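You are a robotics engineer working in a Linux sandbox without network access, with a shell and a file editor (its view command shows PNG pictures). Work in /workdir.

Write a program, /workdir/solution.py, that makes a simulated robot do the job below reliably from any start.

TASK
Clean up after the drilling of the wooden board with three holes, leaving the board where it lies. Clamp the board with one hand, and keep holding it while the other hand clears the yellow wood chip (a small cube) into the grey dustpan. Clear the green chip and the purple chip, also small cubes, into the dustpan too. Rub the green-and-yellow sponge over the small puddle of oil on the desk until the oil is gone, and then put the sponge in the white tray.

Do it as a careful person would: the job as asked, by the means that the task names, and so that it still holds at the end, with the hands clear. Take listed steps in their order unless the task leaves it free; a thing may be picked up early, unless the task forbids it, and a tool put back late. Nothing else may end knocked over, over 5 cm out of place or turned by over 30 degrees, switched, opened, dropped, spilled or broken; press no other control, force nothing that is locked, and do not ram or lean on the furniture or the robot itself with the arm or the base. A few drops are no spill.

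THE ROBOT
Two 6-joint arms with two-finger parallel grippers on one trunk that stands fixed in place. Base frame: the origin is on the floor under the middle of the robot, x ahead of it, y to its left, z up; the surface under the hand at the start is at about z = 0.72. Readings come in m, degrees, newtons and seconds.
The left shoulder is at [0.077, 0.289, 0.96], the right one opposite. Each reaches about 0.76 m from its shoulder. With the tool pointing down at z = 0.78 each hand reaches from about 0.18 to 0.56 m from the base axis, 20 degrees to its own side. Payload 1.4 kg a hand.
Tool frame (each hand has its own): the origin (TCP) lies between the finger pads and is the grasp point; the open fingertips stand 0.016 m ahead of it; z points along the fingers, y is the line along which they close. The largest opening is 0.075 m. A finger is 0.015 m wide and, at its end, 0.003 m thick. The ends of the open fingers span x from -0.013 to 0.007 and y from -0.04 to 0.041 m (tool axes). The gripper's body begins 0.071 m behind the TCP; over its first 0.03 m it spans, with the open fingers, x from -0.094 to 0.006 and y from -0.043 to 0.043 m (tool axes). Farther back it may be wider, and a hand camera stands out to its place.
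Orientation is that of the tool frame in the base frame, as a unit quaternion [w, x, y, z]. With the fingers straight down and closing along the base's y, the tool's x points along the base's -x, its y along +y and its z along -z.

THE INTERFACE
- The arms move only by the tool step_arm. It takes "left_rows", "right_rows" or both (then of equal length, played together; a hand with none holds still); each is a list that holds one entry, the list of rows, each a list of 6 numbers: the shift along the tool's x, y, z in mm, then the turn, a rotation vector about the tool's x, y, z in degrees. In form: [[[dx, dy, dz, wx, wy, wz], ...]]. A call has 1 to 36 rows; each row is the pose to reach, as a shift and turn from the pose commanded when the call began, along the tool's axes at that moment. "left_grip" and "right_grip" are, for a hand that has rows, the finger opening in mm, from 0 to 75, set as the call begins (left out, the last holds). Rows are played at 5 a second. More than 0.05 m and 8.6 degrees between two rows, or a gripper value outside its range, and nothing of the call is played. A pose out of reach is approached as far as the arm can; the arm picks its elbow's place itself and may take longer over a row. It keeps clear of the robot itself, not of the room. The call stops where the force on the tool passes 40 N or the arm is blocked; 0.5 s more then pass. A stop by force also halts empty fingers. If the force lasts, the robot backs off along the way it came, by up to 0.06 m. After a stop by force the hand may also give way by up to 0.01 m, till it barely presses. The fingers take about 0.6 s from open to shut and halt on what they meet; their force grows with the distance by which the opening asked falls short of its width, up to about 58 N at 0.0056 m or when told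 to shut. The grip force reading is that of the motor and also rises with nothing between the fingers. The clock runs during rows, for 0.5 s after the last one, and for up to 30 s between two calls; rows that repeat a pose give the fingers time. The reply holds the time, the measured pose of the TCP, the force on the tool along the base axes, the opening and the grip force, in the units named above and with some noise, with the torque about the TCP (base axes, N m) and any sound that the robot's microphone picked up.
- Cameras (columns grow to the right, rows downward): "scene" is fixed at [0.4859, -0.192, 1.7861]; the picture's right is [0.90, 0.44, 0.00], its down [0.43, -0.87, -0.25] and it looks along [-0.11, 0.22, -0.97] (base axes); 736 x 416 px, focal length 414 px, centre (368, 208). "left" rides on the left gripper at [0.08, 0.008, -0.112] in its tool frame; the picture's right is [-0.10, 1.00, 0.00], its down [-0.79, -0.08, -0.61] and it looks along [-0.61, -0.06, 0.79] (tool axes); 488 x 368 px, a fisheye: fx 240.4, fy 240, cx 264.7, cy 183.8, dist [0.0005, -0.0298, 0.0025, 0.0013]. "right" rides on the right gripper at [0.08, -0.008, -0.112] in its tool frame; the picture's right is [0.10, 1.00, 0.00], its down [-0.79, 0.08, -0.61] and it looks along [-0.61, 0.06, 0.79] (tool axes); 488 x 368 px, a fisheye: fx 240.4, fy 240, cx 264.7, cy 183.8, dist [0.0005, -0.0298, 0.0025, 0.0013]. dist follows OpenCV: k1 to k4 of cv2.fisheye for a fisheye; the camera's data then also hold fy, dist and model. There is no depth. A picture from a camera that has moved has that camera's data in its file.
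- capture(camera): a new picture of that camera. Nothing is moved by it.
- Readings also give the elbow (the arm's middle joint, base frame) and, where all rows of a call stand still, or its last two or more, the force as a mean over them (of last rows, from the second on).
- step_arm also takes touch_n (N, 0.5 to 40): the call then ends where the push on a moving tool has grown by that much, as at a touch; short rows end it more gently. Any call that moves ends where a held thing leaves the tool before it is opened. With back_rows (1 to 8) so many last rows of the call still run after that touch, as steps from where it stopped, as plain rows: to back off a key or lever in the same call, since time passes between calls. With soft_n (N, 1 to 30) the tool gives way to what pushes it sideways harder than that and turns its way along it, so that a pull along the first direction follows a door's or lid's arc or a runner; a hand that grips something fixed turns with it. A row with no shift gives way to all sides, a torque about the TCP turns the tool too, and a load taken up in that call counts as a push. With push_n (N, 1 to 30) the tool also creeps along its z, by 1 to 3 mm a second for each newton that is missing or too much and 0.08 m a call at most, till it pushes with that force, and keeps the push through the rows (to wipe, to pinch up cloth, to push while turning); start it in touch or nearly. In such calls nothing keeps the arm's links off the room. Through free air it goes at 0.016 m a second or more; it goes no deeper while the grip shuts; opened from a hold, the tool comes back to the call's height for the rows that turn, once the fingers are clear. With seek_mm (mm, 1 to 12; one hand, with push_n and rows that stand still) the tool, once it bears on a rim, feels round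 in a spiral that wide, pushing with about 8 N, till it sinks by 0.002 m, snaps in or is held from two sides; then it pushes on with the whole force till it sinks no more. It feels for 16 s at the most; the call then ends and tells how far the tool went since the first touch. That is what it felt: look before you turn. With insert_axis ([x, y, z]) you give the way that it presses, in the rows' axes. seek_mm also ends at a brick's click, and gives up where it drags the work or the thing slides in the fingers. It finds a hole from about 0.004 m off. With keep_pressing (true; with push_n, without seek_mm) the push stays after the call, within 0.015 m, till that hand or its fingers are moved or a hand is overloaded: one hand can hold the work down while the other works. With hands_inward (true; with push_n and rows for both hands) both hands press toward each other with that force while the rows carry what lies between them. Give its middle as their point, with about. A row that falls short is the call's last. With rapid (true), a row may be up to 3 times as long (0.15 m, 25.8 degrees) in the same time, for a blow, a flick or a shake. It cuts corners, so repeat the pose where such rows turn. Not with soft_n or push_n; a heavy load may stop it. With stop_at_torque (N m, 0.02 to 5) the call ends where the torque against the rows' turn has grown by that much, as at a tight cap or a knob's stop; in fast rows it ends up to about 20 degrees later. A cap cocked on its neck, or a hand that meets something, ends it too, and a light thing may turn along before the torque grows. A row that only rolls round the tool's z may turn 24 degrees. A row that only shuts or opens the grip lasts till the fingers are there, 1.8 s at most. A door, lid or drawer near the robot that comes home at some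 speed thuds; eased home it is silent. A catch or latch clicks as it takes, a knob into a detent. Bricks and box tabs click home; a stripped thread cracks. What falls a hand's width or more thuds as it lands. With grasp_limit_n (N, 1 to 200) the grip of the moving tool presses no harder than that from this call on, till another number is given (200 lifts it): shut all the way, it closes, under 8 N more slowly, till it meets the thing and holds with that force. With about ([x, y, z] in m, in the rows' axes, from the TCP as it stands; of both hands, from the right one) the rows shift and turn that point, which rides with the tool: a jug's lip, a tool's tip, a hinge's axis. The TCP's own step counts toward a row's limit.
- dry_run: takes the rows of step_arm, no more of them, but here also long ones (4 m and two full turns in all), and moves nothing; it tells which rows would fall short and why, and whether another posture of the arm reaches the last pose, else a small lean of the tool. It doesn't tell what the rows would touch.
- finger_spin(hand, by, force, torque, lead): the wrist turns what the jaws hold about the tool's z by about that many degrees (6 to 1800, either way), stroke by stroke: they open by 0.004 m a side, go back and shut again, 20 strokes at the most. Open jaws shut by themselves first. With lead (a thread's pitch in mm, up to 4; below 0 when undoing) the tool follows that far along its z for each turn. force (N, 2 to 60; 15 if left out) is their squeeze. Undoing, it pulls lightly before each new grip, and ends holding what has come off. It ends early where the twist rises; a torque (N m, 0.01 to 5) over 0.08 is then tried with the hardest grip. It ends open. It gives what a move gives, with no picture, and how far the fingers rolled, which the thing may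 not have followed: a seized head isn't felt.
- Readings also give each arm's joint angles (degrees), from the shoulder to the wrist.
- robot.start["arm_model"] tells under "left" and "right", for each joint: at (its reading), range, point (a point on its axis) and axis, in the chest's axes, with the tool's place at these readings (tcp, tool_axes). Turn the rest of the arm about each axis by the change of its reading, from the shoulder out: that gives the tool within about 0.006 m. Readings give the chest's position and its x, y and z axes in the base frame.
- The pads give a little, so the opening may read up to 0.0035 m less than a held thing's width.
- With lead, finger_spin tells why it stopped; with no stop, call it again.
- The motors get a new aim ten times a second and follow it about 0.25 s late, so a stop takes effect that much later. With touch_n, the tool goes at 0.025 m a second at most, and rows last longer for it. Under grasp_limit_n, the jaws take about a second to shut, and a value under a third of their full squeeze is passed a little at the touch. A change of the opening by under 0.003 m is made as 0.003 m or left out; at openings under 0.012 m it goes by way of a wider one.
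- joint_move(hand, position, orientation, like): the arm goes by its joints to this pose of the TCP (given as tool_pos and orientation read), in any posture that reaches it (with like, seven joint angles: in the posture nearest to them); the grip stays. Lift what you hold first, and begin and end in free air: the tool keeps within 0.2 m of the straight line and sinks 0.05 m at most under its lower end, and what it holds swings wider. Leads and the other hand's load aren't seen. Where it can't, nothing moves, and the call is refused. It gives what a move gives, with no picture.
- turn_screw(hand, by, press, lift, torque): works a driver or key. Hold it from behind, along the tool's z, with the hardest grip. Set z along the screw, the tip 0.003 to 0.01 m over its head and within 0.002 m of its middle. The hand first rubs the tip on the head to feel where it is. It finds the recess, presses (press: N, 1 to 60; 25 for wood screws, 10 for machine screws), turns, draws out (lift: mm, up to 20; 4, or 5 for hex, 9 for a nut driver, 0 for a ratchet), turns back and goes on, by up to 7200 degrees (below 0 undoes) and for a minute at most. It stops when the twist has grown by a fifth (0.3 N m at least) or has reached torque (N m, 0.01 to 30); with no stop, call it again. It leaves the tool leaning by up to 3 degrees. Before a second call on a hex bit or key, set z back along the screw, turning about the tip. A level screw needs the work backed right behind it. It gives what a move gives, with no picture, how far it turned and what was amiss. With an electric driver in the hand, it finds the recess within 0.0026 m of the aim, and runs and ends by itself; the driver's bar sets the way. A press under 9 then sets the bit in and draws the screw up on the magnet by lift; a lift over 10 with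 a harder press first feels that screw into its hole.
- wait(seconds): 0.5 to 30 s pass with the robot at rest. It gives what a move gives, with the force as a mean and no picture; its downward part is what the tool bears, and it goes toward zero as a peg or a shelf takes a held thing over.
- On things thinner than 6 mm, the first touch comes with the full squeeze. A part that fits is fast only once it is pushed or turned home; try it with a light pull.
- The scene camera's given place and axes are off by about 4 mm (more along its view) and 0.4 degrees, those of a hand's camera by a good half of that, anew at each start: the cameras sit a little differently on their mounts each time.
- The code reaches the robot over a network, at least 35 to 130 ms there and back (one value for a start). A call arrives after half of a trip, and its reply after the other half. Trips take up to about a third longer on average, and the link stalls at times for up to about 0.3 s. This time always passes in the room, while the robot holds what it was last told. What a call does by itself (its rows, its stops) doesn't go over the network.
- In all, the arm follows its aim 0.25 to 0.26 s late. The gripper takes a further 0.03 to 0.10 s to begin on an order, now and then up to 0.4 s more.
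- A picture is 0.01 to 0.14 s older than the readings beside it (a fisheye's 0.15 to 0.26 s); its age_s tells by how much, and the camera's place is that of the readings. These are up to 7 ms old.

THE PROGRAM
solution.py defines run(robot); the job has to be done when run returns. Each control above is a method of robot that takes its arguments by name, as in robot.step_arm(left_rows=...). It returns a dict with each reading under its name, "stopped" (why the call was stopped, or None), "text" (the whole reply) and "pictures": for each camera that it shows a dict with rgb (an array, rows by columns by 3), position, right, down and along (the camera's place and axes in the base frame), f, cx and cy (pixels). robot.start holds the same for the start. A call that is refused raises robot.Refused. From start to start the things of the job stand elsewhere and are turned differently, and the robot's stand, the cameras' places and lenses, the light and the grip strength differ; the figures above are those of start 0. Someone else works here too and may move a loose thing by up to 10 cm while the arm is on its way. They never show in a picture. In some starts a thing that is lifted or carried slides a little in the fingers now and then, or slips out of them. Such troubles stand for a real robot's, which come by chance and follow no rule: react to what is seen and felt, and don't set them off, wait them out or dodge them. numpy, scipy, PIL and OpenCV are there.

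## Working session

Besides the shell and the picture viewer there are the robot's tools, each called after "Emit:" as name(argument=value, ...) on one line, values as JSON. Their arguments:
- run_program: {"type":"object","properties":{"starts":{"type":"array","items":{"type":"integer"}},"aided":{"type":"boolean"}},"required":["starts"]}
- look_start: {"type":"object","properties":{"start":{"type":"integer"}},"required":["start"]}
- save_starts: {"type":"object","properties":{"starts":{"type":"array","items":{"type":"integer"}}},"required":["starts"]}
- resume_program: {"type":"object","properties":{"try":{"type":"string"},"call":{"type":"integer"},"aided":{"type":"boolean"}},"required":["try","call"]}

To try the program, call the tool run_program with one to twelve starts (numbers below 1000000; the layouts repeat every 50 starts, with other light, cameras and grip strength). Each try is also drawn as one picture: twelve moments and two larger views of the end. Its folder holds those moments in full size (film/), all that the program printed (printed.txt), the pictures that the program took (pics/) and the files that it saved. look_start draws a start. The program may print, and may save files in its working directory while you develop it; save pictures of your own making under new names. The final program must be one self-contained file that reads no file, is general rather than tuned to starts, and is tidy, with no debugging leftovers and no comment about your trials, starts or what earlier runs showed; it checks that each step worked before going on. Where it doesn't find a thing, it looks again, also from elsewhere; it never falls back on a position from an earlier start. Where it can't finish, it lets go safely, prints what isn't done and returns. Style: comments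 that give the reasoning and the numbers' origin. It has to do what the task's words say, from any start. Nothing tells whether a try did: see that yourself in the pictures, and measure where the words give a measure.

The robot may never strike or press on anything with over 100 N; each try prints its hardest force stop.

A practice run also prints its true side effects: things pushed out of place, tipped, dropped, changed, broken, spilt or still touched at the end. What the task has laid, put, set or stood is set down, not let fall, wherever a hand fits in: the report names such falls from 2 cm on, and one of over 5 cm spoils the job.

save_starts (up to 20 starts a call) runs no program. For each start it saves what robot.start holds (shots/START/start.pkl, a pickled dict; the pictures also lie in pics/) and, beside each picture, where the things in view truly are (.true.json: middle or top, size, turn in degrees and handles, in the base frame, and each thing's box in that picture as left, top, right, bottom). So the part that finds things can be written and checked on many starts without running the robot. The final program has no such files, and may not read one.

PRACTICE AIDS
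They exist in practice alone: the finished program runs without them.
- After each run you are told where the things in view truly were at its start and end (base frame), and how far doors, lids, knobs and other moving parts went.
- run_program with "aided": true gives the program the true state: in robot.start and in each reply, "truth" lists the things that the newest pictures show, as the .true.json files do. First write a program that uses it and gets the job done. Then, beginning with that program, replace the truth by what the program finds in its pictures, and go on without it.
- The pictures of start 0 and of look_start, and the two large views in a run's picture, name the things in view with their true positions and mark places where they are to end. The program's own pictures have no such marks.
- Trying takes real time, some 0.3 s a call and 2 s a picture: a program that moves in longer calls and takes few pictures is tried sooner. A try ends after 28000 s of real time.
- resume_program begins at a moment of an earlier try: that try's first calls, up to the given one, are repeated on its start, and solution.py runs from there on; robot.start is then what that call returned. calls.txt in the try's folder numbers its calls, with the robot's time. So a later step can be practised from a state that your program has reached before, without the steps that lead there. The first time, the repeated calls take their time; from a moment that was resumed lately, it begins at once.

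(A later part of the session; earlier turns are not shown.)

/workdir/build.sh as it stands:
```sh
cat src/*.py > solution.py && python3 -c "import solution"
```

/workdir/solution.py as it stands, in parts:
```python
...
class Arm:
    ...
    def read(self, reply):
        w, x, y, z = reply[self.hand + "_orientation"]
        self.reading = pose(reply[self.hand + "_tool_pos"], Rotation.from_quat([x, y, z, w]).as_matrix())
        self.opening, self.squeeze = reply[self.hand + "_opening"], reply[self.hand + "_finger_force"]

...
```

Emit:
run_program(starts=[958,960,962,964,1246,967])

```text
start 958: the program ran to its end; ended at 99 s after 57 calls; force stops 0; side effects: none; picture: runs/069_start958/film.png
truly, at the start (base frame, m): fitting board middle [0.512, -0.035, 0.733], turned -134.0 degrees; yellow block middle [0.462, 0.014, 0.761], turned -89.0 degrees; dustpan top [0.441, 0.297, 0.725], turned -168.0 degrees; green block middle [0.274, 0.07, 0.735], turned 120.0 degrees; purple block middle [0.631, 0.11, 0.735], turned 31.0 degrees; sponge middle [0.418, -0.277, 0.736]; tray top [0.276, -0.191, 0.724], turned 0.0 degrees; sorting tray middle [0.276, -0.191, 0.736], turned 0.0 degrees; dustpan middle [0.478, 0.305, 0.752], turned -168.0 degrees; eraser middle [0.7, 0.0, 0.726], turned 180.0 degrees
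truly, at the end (base frame, m): fitting board middle [0.512, -0.035, 0.733], turned -134.0 degrees; yellow block middle [0.462, 0.014, 0.761], turned -89.0 degrees; dustpan top [0.441, 0.297, 0.725], turned -168.0 degrees; green block middle [0.274, 0.07, 0.735], turned 120.0 degrees; purple block middle [0.631, 0.11, 0.735], turned 31.0 degrees; sponge middle [0.303, -0.195, 0.74]; tray top [0.276, -0.191, 0.724], turned 0.0 degrees; dustpan middle [0.478, 0.305, 0.752], turned -168.0 degrees; sorting tray middle [0.276, -0.191, 0.736], turned 0.0 degrees; ream of paper middle [0.57, 0.62, 0.746], turned 170.0 degrees
truly, parts that move: top black filing cabinet drawer slides from 0 (shut) to 415 (open) mm: 0 at the start, 0 to 0 on the way, 0 at the end; pedestal top drawer slides from 0 (shut) to 400 (open) mm: 0 at the start, 0 to 0 on the way, 0 at the end
RIM [0.045 0.035 0.   ]
Setback: dropped
Setback: the left hand doesn't see the tray
Setback: the right hand doesn't see the tray
[]

start 960: the program ran to its end; ended at 86 s after 46 calls; force stops 0; side effects: none; picture: runs/069_start960/film.png
truly, at the start (base frame, m): fitting board middle [0.459, -0.069, 0.733], turned 178.0 degrees; yellow block middle [0.462, 0.001, 0.761], turned -137.0 degrees; dustpan top [0.515, 0.19, 0.725], turned -90.0 degrees; green block middle [0.292, -0.003, 0.735], turned -161.0 degrees; purple block middle [0.6, -0.083, 0.735], turned 0.0 degrees; sponge middle [0.521, -0.256, 0.736]; tray top [0.382, -0.307, 0.724], turned -95.0 degrees; sorting tray middle [0.382, -0.307, 0.736], turned -95.0 degrees; dustpan middle [0.515, 0.228, 0.752], turned -90.0 degrees
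truly, at the end (base frame, m): fitting board middle [0.459, -0.069, 0.733], turned 178.0 degrees; yellow block middle [0.462, 0.001, 0.761], turned -137.0 degrees; dustpan top [0.515, 0.19, 0.725], turned -90.0 degrees; green block middle [0.292, -0.003, 0.735], turned -161.0 degrees; purple block middle [0.6, -0.083, 0.735], turned 0.0 degrees; sponge middle [0.4, -0.282, 0.74]; tray top [0.382, -0.307, 0.724], turned -95.0 degrees; USB cable middle [0.311, 0.66, 0.722]; sorting tray middle [0.382, -0.307, 0.736], turned -95.0 degrees; USB cable connector middle [0.316, 0.67, 0.723], turned 0.0 degrees; ream of paper middle [0.62, 0.57, 0.746], turned 170.0 degrees; dustpan middle [0.515, 0.228, 0.752], turned -90.0 degrees
truly, parts that move: top black filing cabinet drawer slides from 0 (shut) to 415 (open) mm: 0 at the start, 0 to 0 on the way, 0 at the end
RIM [ 0.045 -0.035  0.   ]
Setback: dropped
Setback: the right hand doesn't see the tray
Setback: the tray has been moved
[]

start 962: the program ran to its end; ended at 84 s after 49 calls; force stops 0; side effects: none; picture: runs/069_start962/film.png
truly, at the start (base frame, m): fitting board middle [0.53, -0.043, 0.733], turned 36.0 degrees; yellow block middle [0.571, -0.1, 0.761], turned 81.0 degrees; dustpan top [0.497, 0.214, 0.725], turned 4.0 degrees; green block middle [0.346, -0.001, 0.735], turned -101.0 degrees; purple block middle [0.659, -0.031, 0.735], turned 13.0 degrees; sponge middle [0.534, -0.309, 0.736]; tray top [0.365, -0.254, 0.724], turned -89.0 degrees; sorting tray middle [0.365, -0.254, 0.736], turned -89.0 degrees; dustpan middle [0.459, 0.211, 0.752], turned 4.0 degrees
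truly, at the end (base frame, m): fitting board middle [0.53, -0.043, 0.733], turned 36.0 degrees; yellow block middle [0.571, -0.1, 0.761], turned 81.0 degrees; dustpan top [0.497, 0.214, 0.725], turned 4.0 degrees; green block middle [0.346, -0.001, 0.735], turned -101.0 degrees; purple block middle [0.659, -0.031, 0.735], turned 13.0 degrees; sponge middle [0.364, -0.265, 0.74]; tray top [0.365, -0.254, 0.724], turned -89.0 degrees; USB cable middle [0.311, 0.66, 0.722]; USB cable connector middle [0.316, 0.67, 0.723], turned 0.0 degrees; sorting tray middle [0.365, -0.254, 0.736], turned -89.0 degrees; dustpan middle [0.459, 0.211, 0.752], turned 4.0 degrees; ream of paper middle [0.62, 0.57, 0.746], turned 170.0 degrees
truly, parts that move: top black filing cabinet drawer slides from 0 (shut) to 415 (open) mm: 0 at the start, 0 to 0 on the way, 0 at the end
RIM [-0.    -0.045  0.   ]
Setback: dropped
Setback: the sponge leans on the tray's rim
[]

start 964: the program ran to its end; ended at 62 s after 35 calls; force stops 0; side effects: none; picture: runs/069_start964/film.png
truly, at the start (base frame, m): fitting board middle [0.47, -0.039, 0.733], turned 177.0 degrees; yellow block middle [0.474, 0.031, 0.761], turned -138.0 degrees; dustpan top [0.443, 0.247, 0.725], turned -166.0 degrees; green block middle [0.295, 0.02, 0.735], turned 83.0 degrees; purple block middle [0.603, 0.027, 0.735], turned 3.0 degrees; sponge middle [0.618, -0.273, 0.736]; tray top [0.332, -0.258, 0.724], turned 42.0 degrees; sorting tray middle [0.332, -0.258, 0.736], turned 42.0 degrees; dustpan middle [0.48, 0.256, 0.752], turned -166.0 degrees
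truly, at the end (base frame, m): fitting board middle [0.47, -0.039, 0.733], turned 177.0 degrees; yellow block middle [0.474, 0.031, 0.761], turned -138.0 degrees; dustpan top [0.443, 0.247, 0.725], turned -166.0 degrees; green block middle [0.295, 0.02, 0.735], turned 83.0 degrees; purple block middle [0.603, 0.027, 0.735], turned 3.0 degrees; sponge middle [0.346, -0.247, 0.74]; tray top [0.332, -0.258, 0.724], turned 42.0 degrees; USB cable middle [0.311, 0.66, 0.722]; USB cable connector middle [0.316, 0.67, 0.723], turned 0.0 degrees; sorting tray middle [0.332, -0.258, 0.736], turned 42.0 degrees; dustpan middle [0.48, 0.256, 0.752], turned -166.0 degrees; ream of paper middle [0.62, 0.57, 0.746], turned 170.0 degrees
truly, parts that move: top black filing cabinet drawer slides from 0 (shut) to 415 (open) mm: 0 at the start, 0 to 0 on the way, 0 at the end; pedestal top drawer slides from 0 (shut) to 400 (open) mm: 0 at the start, 0 to 0 on the way, 0 at the end
RIM [ 0.055 -0.     0.   ]
Setback: dropped
[]

start 1246: the program ran to its end; ended at 126 s after 81 calls; force stops 0; side effects: none; picture: runs/069_start1246/film.png
truly, at the start (base frame, m): fitting board middle [0.493, -0.141, 0.733], turned -116.0 degrees; yellow block middle [0.43, -0.111, 0.761], turned -71.0 degrees; dustpan top [0.518, 0.132, 0.725], turned -168.0 degrees; green block middle [0.218, -0.019, 0.735], turned -175.0 degrees; purple block middle [0.631, -0.056, 0.735], turned 121.0 degrees; sponge middle [0.513, -0.292, 0.736]; tray top [0.281, -0.357, 0.724], turned 159.0 degrees; dustpan middle [0.555, 0.14, 0.752], turned -168.0 degrees; sorting tray middle [0.281, -0.357, 0.736], turned 159.0 degrees
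truly, at the end (base frame, m): fitting board middle [0.493, -0.141, 0.733], turned -116.0 degrees; yellow block middle [0.43, -0.111, 0.761], turned -71.0 degrees; dustpan top [0.518, 0.132, 0.725], turned -168.0 degrees; green block middle [0.218, -0.019, 0.735], turned -175.0 degrees; purple block middle [0.631, -0.056, 0.735], turned 121.0 degrees; sponge middle [0.283, -0.357, 0.74]; tray top [0.281, -0.357, 0.724], turned 159.0 degrees; sorting tray middle [0.281, -0.357, 0.736], turned 159.0 degrees; ream of paper middle [0.57, 0.52, 0.746], turned 170.0 degrees
truly, parts that move: top black filing cabinet drawer slides from 0 (shut) to 415 (open) mm: 0 at the start, 0 to 0 on the way, 0 at the end
RIM [ 0.   -0.07  0.  ]
Setback: dropped
[]

start 967: the program ran to its end; ended at 60 s after 39 calls; force stops 0; side effects: none; picture: runs/069_start967/film.png
truly, at the start (base frame, m): fitting board middle [0.417, -0.044, 0.733], turned -180.0 degrees; yellow block middle [0.417, 0.026, 0.761], turned -135.0 degrees; dustpan top [0.473, 0.326, 0.725], turned 95.0 degrees; green block middle [0.228, 0.031, 0.735], turned 6.0 degrees; purple block middle [0.582, -0.016, 0.735], turned -71.0 degrees; sponge middle [0.526, -0.14, 0.736]; tray top [0.291, -0.239, 0.724], turned 80.0 degrees; sorting tray middle [0.291, -0.239, 0.736], turned 80.0 degrees; dustpan middle [0.476, 0.288, 0.752], turned 95.0 degrees; eraser middle [0.7, 0.0, 0.726], turned 180.0 degrees
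truly, at the end (base frame, m): fitting board middle [0.417, -0.044, 0.733], turned -180.0 degrees; yellow block middle [0.417, 0.026, 0.761], turned -135.0 degrees; dustpan top [0.473, 0.326, 0.725], turned 95.0 degrees; green block middle [0.228, 0.031, 0.735], turned 6.0 degrees; purple block middle [0.582, -0.016, 0.735], turned -71.0 degrees; sponge middle [0.299, -0.223, 0.74]; tray top [0.291, -0.239, 0.724], turned 80.0 degrees; sorting tray middle [0.291, -0.239, 0.736], turned 80.0 degrees; USB cable middle [0.261, 0.71, 0.722]; dustpan middle [0.476, 0.288, 0.752], turned 95.0 degrees; ream of paper middle [0.57, 0.62, 0.746], turned 170.0 degrees
truly, parts that move: top black filing cabinet drawer slides from 0 (shut) to 415 (open) mm: 0 at the start, 0 to 0 on the way, 0 at the end; pedestal top drawer slides from 0 (shut) to 400 (open) mm: 0 at the start, 0 to 0 on the way, 0 at the end
RIM [-0.    -0.035  0.   ]
Setback: dropped
[]
```

```bash
cd /workdir; cp -r src old/src_069; cat src/*.py devsrc/stand.py > solution.py
```

```text
(no output)
```

Emit:
run_program(starts=[968,969,970])

```text
start 968: the program ran to its end; ended at 101 s after 57 calls; force stops 0; side effects: none; picture: runs/070_start968/film.png
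truly, at the start (base frame, m): fitting board middle [0.539, -0.042, 0.733], turned -80.0 degrees; yellow block middle [0.47, -0.055, 0.761], turned -35.0 degrees; dustpan top [0.444, 0.281, 0.725], turned 4.0 degrees; green block middle [0.451, 0.071, 0.735], turned -122.0 degrees; purple block middle [0.679, 0.173, 0.735], turned 82.0 degrees; sponge middle [0.573, -0.185, 0.736]; tray top [0.332, -0.19, 0.724], turned -26.0 degrees; sorting tray middle [0.332, -0.19, 0.736], turned -26.0 degrees; dustpan middle [0.406, 0.279, 0.752], turned 4.0 degrees
truly, at the end (base frame, m): fitting board middle [0.539, -0.042, 0.733], turned -80.0 degrees; yellow block middle [0.47, -0.055, 0.761], turned -35.0 degrees; dustpan top [0.444, 0.281, 0.725], turned 4.0 degrees; green block middle [0.451, 0.071, 0.735], turned -122.0 degrees; purple block middle [0.679, 0.173, 0.735], turned 82.0 degrees; sponge middle [0.337, -0.194, 0.74]; tray top [0.333, -0.192, 0.724], turned -25.0 degrees; dustpan middle [0.406, 0.279, 0.752], turned 4.0 degrees; sorting tray middle [0.333, -0.192, 0.736], turned -25.0 degrees
truly, parts that move: top black filing cabinet drawer slides from 0 (shut) to 415 (open) mm: 0 at the start, 0 to 0 on the way, 0 at the end
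STAND side 87
Setback: dropped
["the oil isn't wiped up"]

start 969: the program crashed; ended at 25 s after 16 calls; force stops 0; side effects: sponge is still touched; picture: runs/070_start969/film.png
truly, at the start (base frame, m): fitting board middle [0.559, -0.026, 0.733], turned -174.0 degrees; yellow block middle [0.552, 0.043, 0.761], turned -129.0 degrees; dustpan top [0.677, 0.269, 0.725], turned 167.0 degrees; green block middle [0.372, 0.037, 0.735], turned 16.0 degrees; purple block middle [0.645, -0.058, 0.735], turned 130.0 degrees; sponge middle [0.528, -0.198, 0.736]; tray top [0.391, -0.274, 0.724], turned 93.0 degrees; sorting tray middle [0.391, -0.274, 0.736], turned 93.0 degrees; dustpan middle [0.714, 0.261, 0.752], turned 167.0 degrees
truly, at the end (base frame, m): fitting board middle [0.559, -0.026, 0.733], turned -174.0 degrees; yellow block middle [0.552, 0.043, 0.761], turned -129.0 degrees; dustpan top [0.677, 0.269, 0.725], turned 167.0 degrees; green block middle [0.372, 0.037, 0.735], turned 16.0 degrees; purple block middle [0.645, -0.058, 0.735], turned 130.0 degrees; sponge middle [0.526, -0.199, 0.782]; tray top [0.391, -0.274, 0.724], turned 93.0 degrees; sorting tray middle [0.391, -0.274, 0.736], turned 93.0 degrees; eraser middle [0.8, -0.05, 0.726], turned 180.0 degrees; USB cable middle [0.361, 0.66, 0.722]; USB cable connector middle [0.366, 0.669, 0.723], turned 0.0 degrees; USB cable connector middle [0.307, 0.718, 0.723], turned 180.0 degrees
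STAND end 0
Traceback (most recent call last):
  File "solution.py", line 1982, in run
    job.travel(arm, hover_of(o[0])); arm.hover = hover_of(o[0])
                             ~^^^
IndexError: list index out of range

start 970: the program ran to its end; ended at 80 s after 46 calls; force stops 0; side effects: none; picture: runs/070_start970/film.png
truly, at the start (base frame, m): fitting board middle [0.502, -0.045, 0.733], turned -55.0 degrees; yellow block middle [0.445, -0.085, 0.761], turned -10.0 degrees; dustpan top [0.448, 0.221, 0.725], turned -9.0 degrees; green block middle [0.22, -0.003, 0.735], turned 80.0 degrees; purple block middle [0.652, 0.013, 0.735], turned -176.0 degrees; sponge middle [0.437, -0.269, 0.736]; tray top [0.285, -0.275, 0.724], turned 130.0 degrees; sorting tray middle [0.285, -0.275, 0.736], turned 130.0 degrees; dustpan middle [0.411, 0.227, 0.752], turned -9.0 degrees
truly, at the end (base frame, m): fitting board middle [0.502, -0.045, 0.733], turned -55.0 degrees; yellow block middle [0.445, -0.085, 0.761], turned -10.0 degrees; dustpan top [0.448, 0.221, 0.725], turned -9.0 degrees; green block middle [0.22, -0.003, 0.735], turned 80.0 degrees; purple block middle [0.652, 0.013, 0.735], turned -176.0 degrees; sponge middle [0.293, -0.284, 0.74]; tray top [0.285, -0.275, 0.724], turned 130.0 degrees; sorting tray middle [0.285, -0.275, 0.736], turned 130.0 degrees; USB cable middle [0.261, 0.66, 0.722]; dustpan middle [0.411, 0.227, 0.752], turned -9.0 degrees; ream of paper middle [0.57, 0.57, 0.746], turned 170.0 degrees
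truly, parts that move: top black filing cabinet drawer slides from 0 (shut) to 415 (open) mm: 0 at the start, 0 to 0 on the way, 0 at the end
STAND side 368
Setback: dropped
["the oil isn't wiped up"]
```

```bash
cd /workdir; grep -H "DRAWN" runs/070_*/log.txt; sh build.sh
```

```text
(no output)
```

Emit:
run_program(starts=[1246,1296,1257,1265,1283,1284])

```text
start 1246: the program ran to its end; ended at 254 s after 139 calls; force stops 0; side effects: none; picture: runs/071_start1246/film.png
truly, at the start (base frame, m): fitting board middle [0.493, -0.141, 0.733], turned -116.0 degrees; yellow block middle [0.43, -0.111, 0.761], turned -71.0 degrees; dustpan top [0.518, 0.132, 0.725], turned -168.0 degrees; green block middle [0.218, -0.019, 0.735], turned -175.0 degrees; purple block middle [0.631, -0.056, 0.735], turned 121.0 degrees; sponge middle [0.513, -0.292, 0.736]; tray top [0.281, -0.357, 0.724], turned 159.0 degrees; dustpan middle [0.555, 0.14, 0.752], turned -168.0 degrees; sorting tray middle [0.281, -0.357, 0.736], turned 159.0 degrees
truly, at the end (base frame, m): fitting board middle [0.492, -0.141, 0.733], turned -116.0 degrees; yellow block middle [0.521, 0.137, 0.739], turned -75.0 degrees; dustpan top [0.518, 0.134, 0.725], turned -168.0 degrees; green block middle [0.524, 0.203, 0.739], turned 90.0 degrees; purple block middle [0.508, 0.072, 0.739], turned 88.0 degrees; sponge middle [0.285, -0.358, 0.74]; tray top [0.281, -0.357, 0.724], turned 159.0 degrees; sorting tray middle [0.281, -0.357, 0.736], turned 159.0 degrees; ream of paper middle [0.57, 0.52, 0.746], turned 170.0 degrees
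truly, parts that move: top black filing cabinet drawer slides from 0 (shut) to 415 (open) mm: 0 at the start, 0 to 0 on the way, 0 at the end
The job is done.

start 1296: the program ran to its end; ended at 281 s after 148 calls; force stops 0; side effects: none; picture: runs/071_start1296/film.png
truly, at the start (base frame, m): fitting board middle [0.493, -0.141, 0.733], turned -116.0 degrees; yellow block middle [0.43, -0.111, 0.761], turned -71.0 degrees; dustpan top [0.518, 0.132, 0.725], turned -168.0 degrees; green block middle [0.218, -0.019, 0.735], turned -175.0 degrees; purple block middle [0.631, -0.056, 0.735], turned 121.0 degrees; sponge middle [0.513, -0.292, 0.736]; tray top [0.281, -0.357, 0.724], turned 159.0 degrees; sorting tray middle [0.281, -0.357, 0.736], turned 159.0 degrees; dustpan middle [0.555, 0.14, 0.752], turned -168.0 degrees
truly, at the end (base frame, m): fitting board middle [0.493, -0.141, 0.733], turned -116.0 degrees; yellow block middle [0.517, 0.138, 0.739], turned -31.0 degrees; dustpan top [0.518, 0.134, 0.725], turned -168.0 degrees; green block middle [0.474, 0.193, 0.739], turned 59.0 degrees; purple block middle [0.511, 0.071, 0.739], turned 87.0 degrees; sponge middle [0.295, -0.363, 0.74]; tray top [0.281, -0.357, 0.724], turned 159.0 degrees; sorting tray middle [0.281, -0.357, 0.736], turned 159.0 degrees; USB cable middle [0.261, 0.61, 0.722]; USB cable connector middle [0.266, 0.62, 0.723], turned 0.0 degrees; USB cable connector middle [0.207, 0.668, 0.723], turned 180.0 degrees; ream of paper middle [0.57, 0.52, 0.746], turned 170.0 degrees
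truly, parts that move: top black filing cabinet drawer slides from 0 (shut) to 415 (open) mm: 0 at the start, 0 to 0 on the way, 0 at the end
Setback: the left hand doesn't see the yellow
The job is done.

start 1257: the program ran to its end; ended at 261 s after 137 calls; force stops 0; side effects: none; picture: runs/071_start1257/film.png
truly, at the start (base frame, m): fitting board middle [0.539, -0.066, 0.733], turned -83.0 degrees; yellow block middle [0.47, -0.075, 0.761], turned -38.0 degrees; dustpan top [0.584, 0.24, 0.725], turned 6.0 degrees; green block middle [0.328, 0.049, 0.735], turned 131.0 degrees; purple block middle [0.58, 0.057, 0.735], turned 134.0 degrees; sponge middle [0.576, -0.23, 0.736]; tray top [0.342, -0.24, 0.724], turned -25.0 degrees; sorting tray middle [0.342, -0.24, 0.736], turned -25.0 degrees
truly, at the end (base frame, m): fitting board middle [0.542, -0.068, 0.733], turned -81.0 degrees; yellow block middle [0.579, 0.24, 0.739], turned -16.0 degrees; dustpan top [0.585, 0.24, 0.725], turned 7.0 degrees; green block middle [0.574, 0.307, 0.739], turned 135.0 degrees; purple block middle [0.591, 0.183, 0.739], turned 16.0 degrees; sponge middle [0.346, -0.243, 0.74]; tray top [0.342, -0.24, 0.724], turned -25.0 degrees; USB cable middle [0.311, 0.66, 0.722]; USB cable connector middle [0.316, 0.67, 0.723], turned 0.0 degrees; sorting tray middle [0.342, -0.24, 0.736], turned -25.0 degrees; USB cable connector middle [0.257, 0.718, 0.723], turned 180.0 degrees; ream of paper middle [0.62, 0.57, 0.746], turned 170.0 degrees
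The job is done.

start 1265: the program ran to its end; ended at 252 s after 126 calls; force stops 0; side effects: none; picture: runs/071_start1265/film.png
truly, at the start (base frame, m): fitting board middle [0.449, -0.043, 0.733], turned -176.0 degrees; yellow block middle [0.444, 0.027, 0.761], turned -131.0 degrees; dustpan top [0.379, 0.223, 0.725], turned 175.0 degrees; green block middle [0.332, 0.031, 0.735], turned 94.0 degrees; purple block middle [0.553, -0.016, 0.735], turned 8.0 degrees; sponge middle [0.513, -0.224, 0.736]; tray top [0.311, -0.234, 0.724], turned 86.0 degrees; dustpan middle [0.417, 0.22, 0.752], turned 175.0 degrees; sorting tray middle [0.311, -0.234, 0.736], turned 86.0 degrees
truly, at the end (base frame, m): fitting board middle [0.448, -0.043, 0.733], turned -176.0 degrees; yellow block middle [0.389, 0.222, 0.739], turned 76.0 degrees; dustpan top [0.382, 0.223, 0.725], turned 175.0 degrees; green block middle [0.387, 0.281, 0.739], turned -134.0 degrees; purple block middle [0.372, 0.155, 0.739], turned -1.0 degrees; sponge middle [0.307, -0.232, 0.74]; tray top [0.311, -0.234, 0.724], turned 86.0 degrees; USB cable middle [0.261, 0.66, 0.722]; USB cable connector middle [0.266, 0.67, 0.723], turned 0.0 degrees; sorting tray middle [0.311, -0.234, 0.736], turned 86.0 degrees; dustpan middle [0.42, 0.22, 0.752], turned 175.0 degrees; ream of paper middle [0.57, 0.57, 0.746], turned 170.0 degrees
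The job is done.

start 1283: the program ran to its end; ended at 250 s after 135 calls; force stops 0; side effects: none; picture: runs/071_start1283/film.png
truly, at the start (base frame, m): fitting board middle [0.59, -0.022, 0.733], turned -108.0 degrees; yellow block middle [0.523, -0.001, 0.761], turned -63.0 degrees; dustpan top [0.632, 0.324, 0.725], turned 180.0 degrees; green block middle [0.34, 0.034, 0.735], turned 71.0 degrees; purple block middle [0.714, 0.146, 0.735], turned 25.0 degrees; sponge middle [0.594, -0.212, 0.736]; tray top [0.38, -0.261, 0.724], turned 16.0 degrees; sorting tray middle [0.38, -0.261, 0.736], turned 16.0 degrees
truly, at the end (base frame, m): fitting board middle [0.591, -0.023, 0.733], turned -108.0 degrees; yellow block middle [0.632, 0.331, 0.739], turned -46.0 degrees; dustpan top [0.634, 0.324, 0.725], turned 179.0 degrees; green block middle [0.605, 0.26, 0.739], turned 88.0 degrees; purple block middle [0.617, 0.392, 0.739], turned 0.0 degrees; sponge middle [0.384, -0.261, 0.74]; tray top [0.38, -0.261, 0.724], turned 16.0 degrees; sorting tray middle [0.38, -0.261, 0.736], turned 16.0 degrees; USB cable middle [0.361, 0.71, 0.722]; USB cable connector middle [0.366, 0.719, 0.723], turned 0.0 degrees; USB cable connector middle [0.307, 0.768, 0.723], turned 180.0 degrees
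truly, parts that move: pedestal top drawer slides from 0 (shut) to 400 (open) mm: 0 at the start, 0 to 0 on the way, 0 at the end; top black filing cabinet drawer slides from 0 (shut) to 415 (open) mm: 0 at the start, 0 to 0 on the way, 0 at the end
The job is done.

start 1284: the program ran to its end; ended at 241 s after 123 calls; force stops 0; side effects: none; picture: runs/071_start1284/film.png
truly, at the start (base frame, m): fitting board middle [0.53, -0.04, 0.733], turned 180.0 degrees; yellow block middle [0.53, 0.03, 0.761], turned -135.0 degrees; dustpan top [0.589, 0.257, 0.725], turned -4.0 degrees; green block middle [0.359, 0.006, 0.735], turned 106.0 degrees; purple block middle [0.615, 0.013, 0.735], turned 105.0 degrees; sponge middle [0.588, -0.237, 0.736]; tray top [0.415, -0.279, 0.724], turned 90.0 degrees; sorting tray middle [0.415, -0.279, 0.736], turned 90.0 degrees; dustpan middle [0.551, 0.26, 0.752], turned -4.0 degrees
truly, at the end (base frame, m): fitting board middle [0.531, -0.04, 0.733], turned 180.0 degrees; yellow block middle [0.591, 0.259, 0.739], turned -121.0 degrees; dustpan top [0.59, 0.257, 0.725], turned -4.0 degrees; green block middle [0.582, 0.189, 0.739], turned 119.0 degrees; purple block middle [0.601, 0.326, 0.739], turned 87.0 degrees; sponge middle [0.417, -0.275, 0.74]; tray top [0.415, -0.279, 0.724], turned 90.0 degrees; sorting tray middle [0.415, -0.279, 0.736], turned 90.0 degrees
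truly, parts that move: top black filing cabinet drawer slides from 0 (shut) to 415 (open) mm: 0 at the start, 0 to 0 on the way, 0 at the end; pedestal top drawer slides from 0 (shut) to 400 (open) mm: 0 at the start, 0 to 0 on the way, 0 at the end
The job is done.
```

```bash
cd /workdir; grep -l "DRAWN sponge on" runs/*/log.txt; grep -h "^sight tray" runs/071_*/log.txt | cut -c1-100; cat src/*.py devsrc/stand.py > solution.py
```

```text
runs/058_start1133/log.txt
runs/058_start1134/log.txt
runs/058_start1136/log.txt
runs/059_start823/log.txt
runs/069_start962/log.txt
sight tray [-7.9 15.8  0. ] -2.5 dz 0.4 tilt [-2.3  0.1] share 1.00 rate 2.36
sight tray [-1.2  2.5  0. ] -2.6 dz 1.1 tilt [-2.6 -0.2] share 1.00 rate 2.44
sight tray [ -2.1 -10.1   0. ] 0.2 dz 7.4 tilt [-0.9  4.7] share 0.67 rate 2.10
sight tray [ -4.  -21.1   0. ] -0.4 dz 3.2 tilt [1.1 1.4] share 1.00 rate 2.41
sight tray NONE None
sight tray NONE None
sight tray [ 2.8 -5.3  0. ] 2.5 dz 1.2 tilt [ 2.2 -1.1] share 0.94 rate 2.47
sight tray [-7.2 -1.8  0. ] 0.0 dz 2.3 tilt [-0.5 -0.2] share 0.54 rate 2.17
sight tray [-13.3 -11.    0. ] -4.9 dz -1.1 tilt [ 2.  -3.5] share 1.00 rate 2.68
sight tray [ 1.6 -2.6  0. ] -5.1 dz -1.2 tilt [ 1.9 -3.8] share 1.00 rate 2.68
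sight tray [4.9 2.7 0. ] -5.9 dz -6.9 tilt [-0.3 -2.6] share 1.00 rate 2.45
sight tray [-9.2 -9.3  0. ] 0.8 dz 8.8 tilt [0.8 0.1] share 0.99 rate 2.37
sight tray [-0.3 -0.9  0. ] 1.3 dz -2.7 tilt [1.6 0.9] share 0.87 rate 2.23
sight tray [-2.5 -1.2  0. ] 1.1 dz -2.3 tilt [1.4 1.1] share 0.83 rate 2.23
sight tray [-2.5 -6.8  0. ] 1.2 dz 0.5 tilt [ 0.9 -0.4] share 1.00 rate 2.43
sight tray [4.  3.9 0. ] -0.7 dz 5.4 tilt [ 0.5 -1.6] share 0.56 rate 2.23
sight tray [5.  4.3 0. ] 1.4 dz -1.2 tilt [0.9 1.6] share 0.98 rate 2.54
sight tray [ 0.5 -0.5  0. ] 0.1 dz 2.9 tilt [1.5 2.1] share 0.62 rate 2.33
sight tray [-7.5  0.1  0. ] 2.0 dz 3.0 tilt [1.2 2.2] share 1.00 rate 2.54
sight tray [2.8 4.5 0. ] -0.4 dz -0.9 tilt [0.4 0.1] share 1.00 rate 2.39
sight tray [-5.1 20.2  0. ] -2.4 dz -0.2 tilt [-2.2  0.2] share 1.00 rate 2.31
sight tray [-1.7  2.8  0. ] -2.9 dz 0.6 tilt [-2.4 -0.1] share 1.00 rate 2.43
sight tray [ 0.1 -7.   0. ] -0.2 dz 8.5 tilt [-0.7  4.8] share 0.89 rate 2.11
sight tray [ -4.  -19.4   0. ] 0.1 dz 2.2 tilt [0.9 1.3] share 0.98 rate 2.42
```

Emit:
run_program(starts=[1133,1134])

```text
start 1133: the program ran to its end; ended at 113 s after 63 calls; force stops 0; side effects: none; picture: runs/072_start1133/film.png
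truly, at the start (base frame, m): fitting board middle [0.59, -0.022, 0.733], turned -108.0 degrees; yellow block middle [0.523, -0.001, 0.761], turned -63.0 degrees; dustpan top [0.632, 0.324, 0.725], turned 180.0 degrees; green block middle [0.34, 0.034, 0.735], turned 71.0 degrees; purple block middle [0.714, 0.146, 0.735], turned 25.0 degrees; sponge middle [0.594, -0.212, 0.736]; tray top [0.38, -0.261, 0.724], turned 16.0 degrees; sorting tray middle [0.38, -0.261, 0.736], turned 16.0 degrees; dustpan middle [0.67, 0.323, 0.752], turned 180.0 degrees
truly, at the end (base frame, m): fitting board middle [0.59, -0.022, 0.733], turned -108.0 degrees; yellow block middle [0.523, -0.001, 0.761], turned -63.0 degrees; dustpan top [0.632, 0.324, 0.725], turned 180.0 degrees; green block middle [0.34, 0.034, 0.735], turned 71.0 degrees; purple block middle [0.714, 0.146, 0.735], turned 25.0 degrees; sponge middle [0.387, -0.259, 0.74]; tray top [0.381, -0.261, 0.724], turned 16.0 degrees; sorting tray middle [0.381, -0.261, 0.736], turned 16.0 degrees
truly, parts that move: top black filing cabinet drawer slides from 0 (shut) to 415 (open) mm: 0 at the start, 0 to 0 on the way, 0 at the end
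STAND end 21
Setback: dropped
["the oil isn't wiped up"]

start 1134: the program ran to its end; ended at 128 s after 70 calls; force stops 0; side effects: none; picture: runs/072_start1134/film.png
truly, at the start (base frame, m): fitting board middle [0.53, -0.04, 0.733], turned 180.0 degrees; yellow block middle [0.53, 0.03, 0.761], turned -135.0 degrees; dustpan top [0.589, 0.257, 0.725], turned -4.0 degrees; green block middle [0.359, 0.006, 0.735], turned 106.0 degrees; purple block middle [0.615, 0.013, 0.735], turned 105.0 degrees; sponge middle [0.588, -0.237, 0.736]; tray top [0.415, -0.279, 0.724], turned 90.0 degrees; sorting tray middle [0.415, -0.279, 0.736], turned 90.0 degrees; dustpan middle [0.551, 0.26, 0.752], turned -4.0 degrees
truly, at the end (base frame, m): fitting board middle [0.53, -0.04, 0.733], turned 180.0 degrees; yellow block middle [0.53, 0.03, 0.761], turned -135.0 degrees; dustpan top [0.589, 0.257, 0.725], turned -4.0 degrees; green block middle [0.359, 0.006, 0.735], turned 106.0 degrees; purple block middle [0.615, 0.013, 0.735], turned 105.0 degrees; sponge middle [0.431, -0.274, 0.74]; tray top [0.415, -0.279, 0.724], turned 90.0 degrees; USB cable middle [0.361, 0.66, 0.722]; USB cable connector middle [0.366, 0.669, 0.723], turned 0.0 degrees; sorting tray middle [0.415, -0.279, 0.736], turned 90.0 degrees
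truly, parts that move: top black filing cabinet drawer slides from 0 (shut) to 415 (open) mm: 0 at the start, 0 to 0 on the way, 0 at the end
STAND end 8
Setback: dropped
["the oil isn't wiped up"]
```

```bash
cd /workdir; grep -H "DRAWN" runs/072_*/log.txt; cat src/[a-f]*.py > solution.py; cp -r src old/src_072; python -c "import ast;ast.parse(open('solution.py').read())"; grep -c "DEV ONLY" solution.py
```

```text
runs/072_start1133/log.txt:DRAWN sponge on its end [-0.058  0.016  0.   ]
runs/072_start1134/log.txt:DRAWN sponge on its end [-0.058  0.016  0.   ]
0
```

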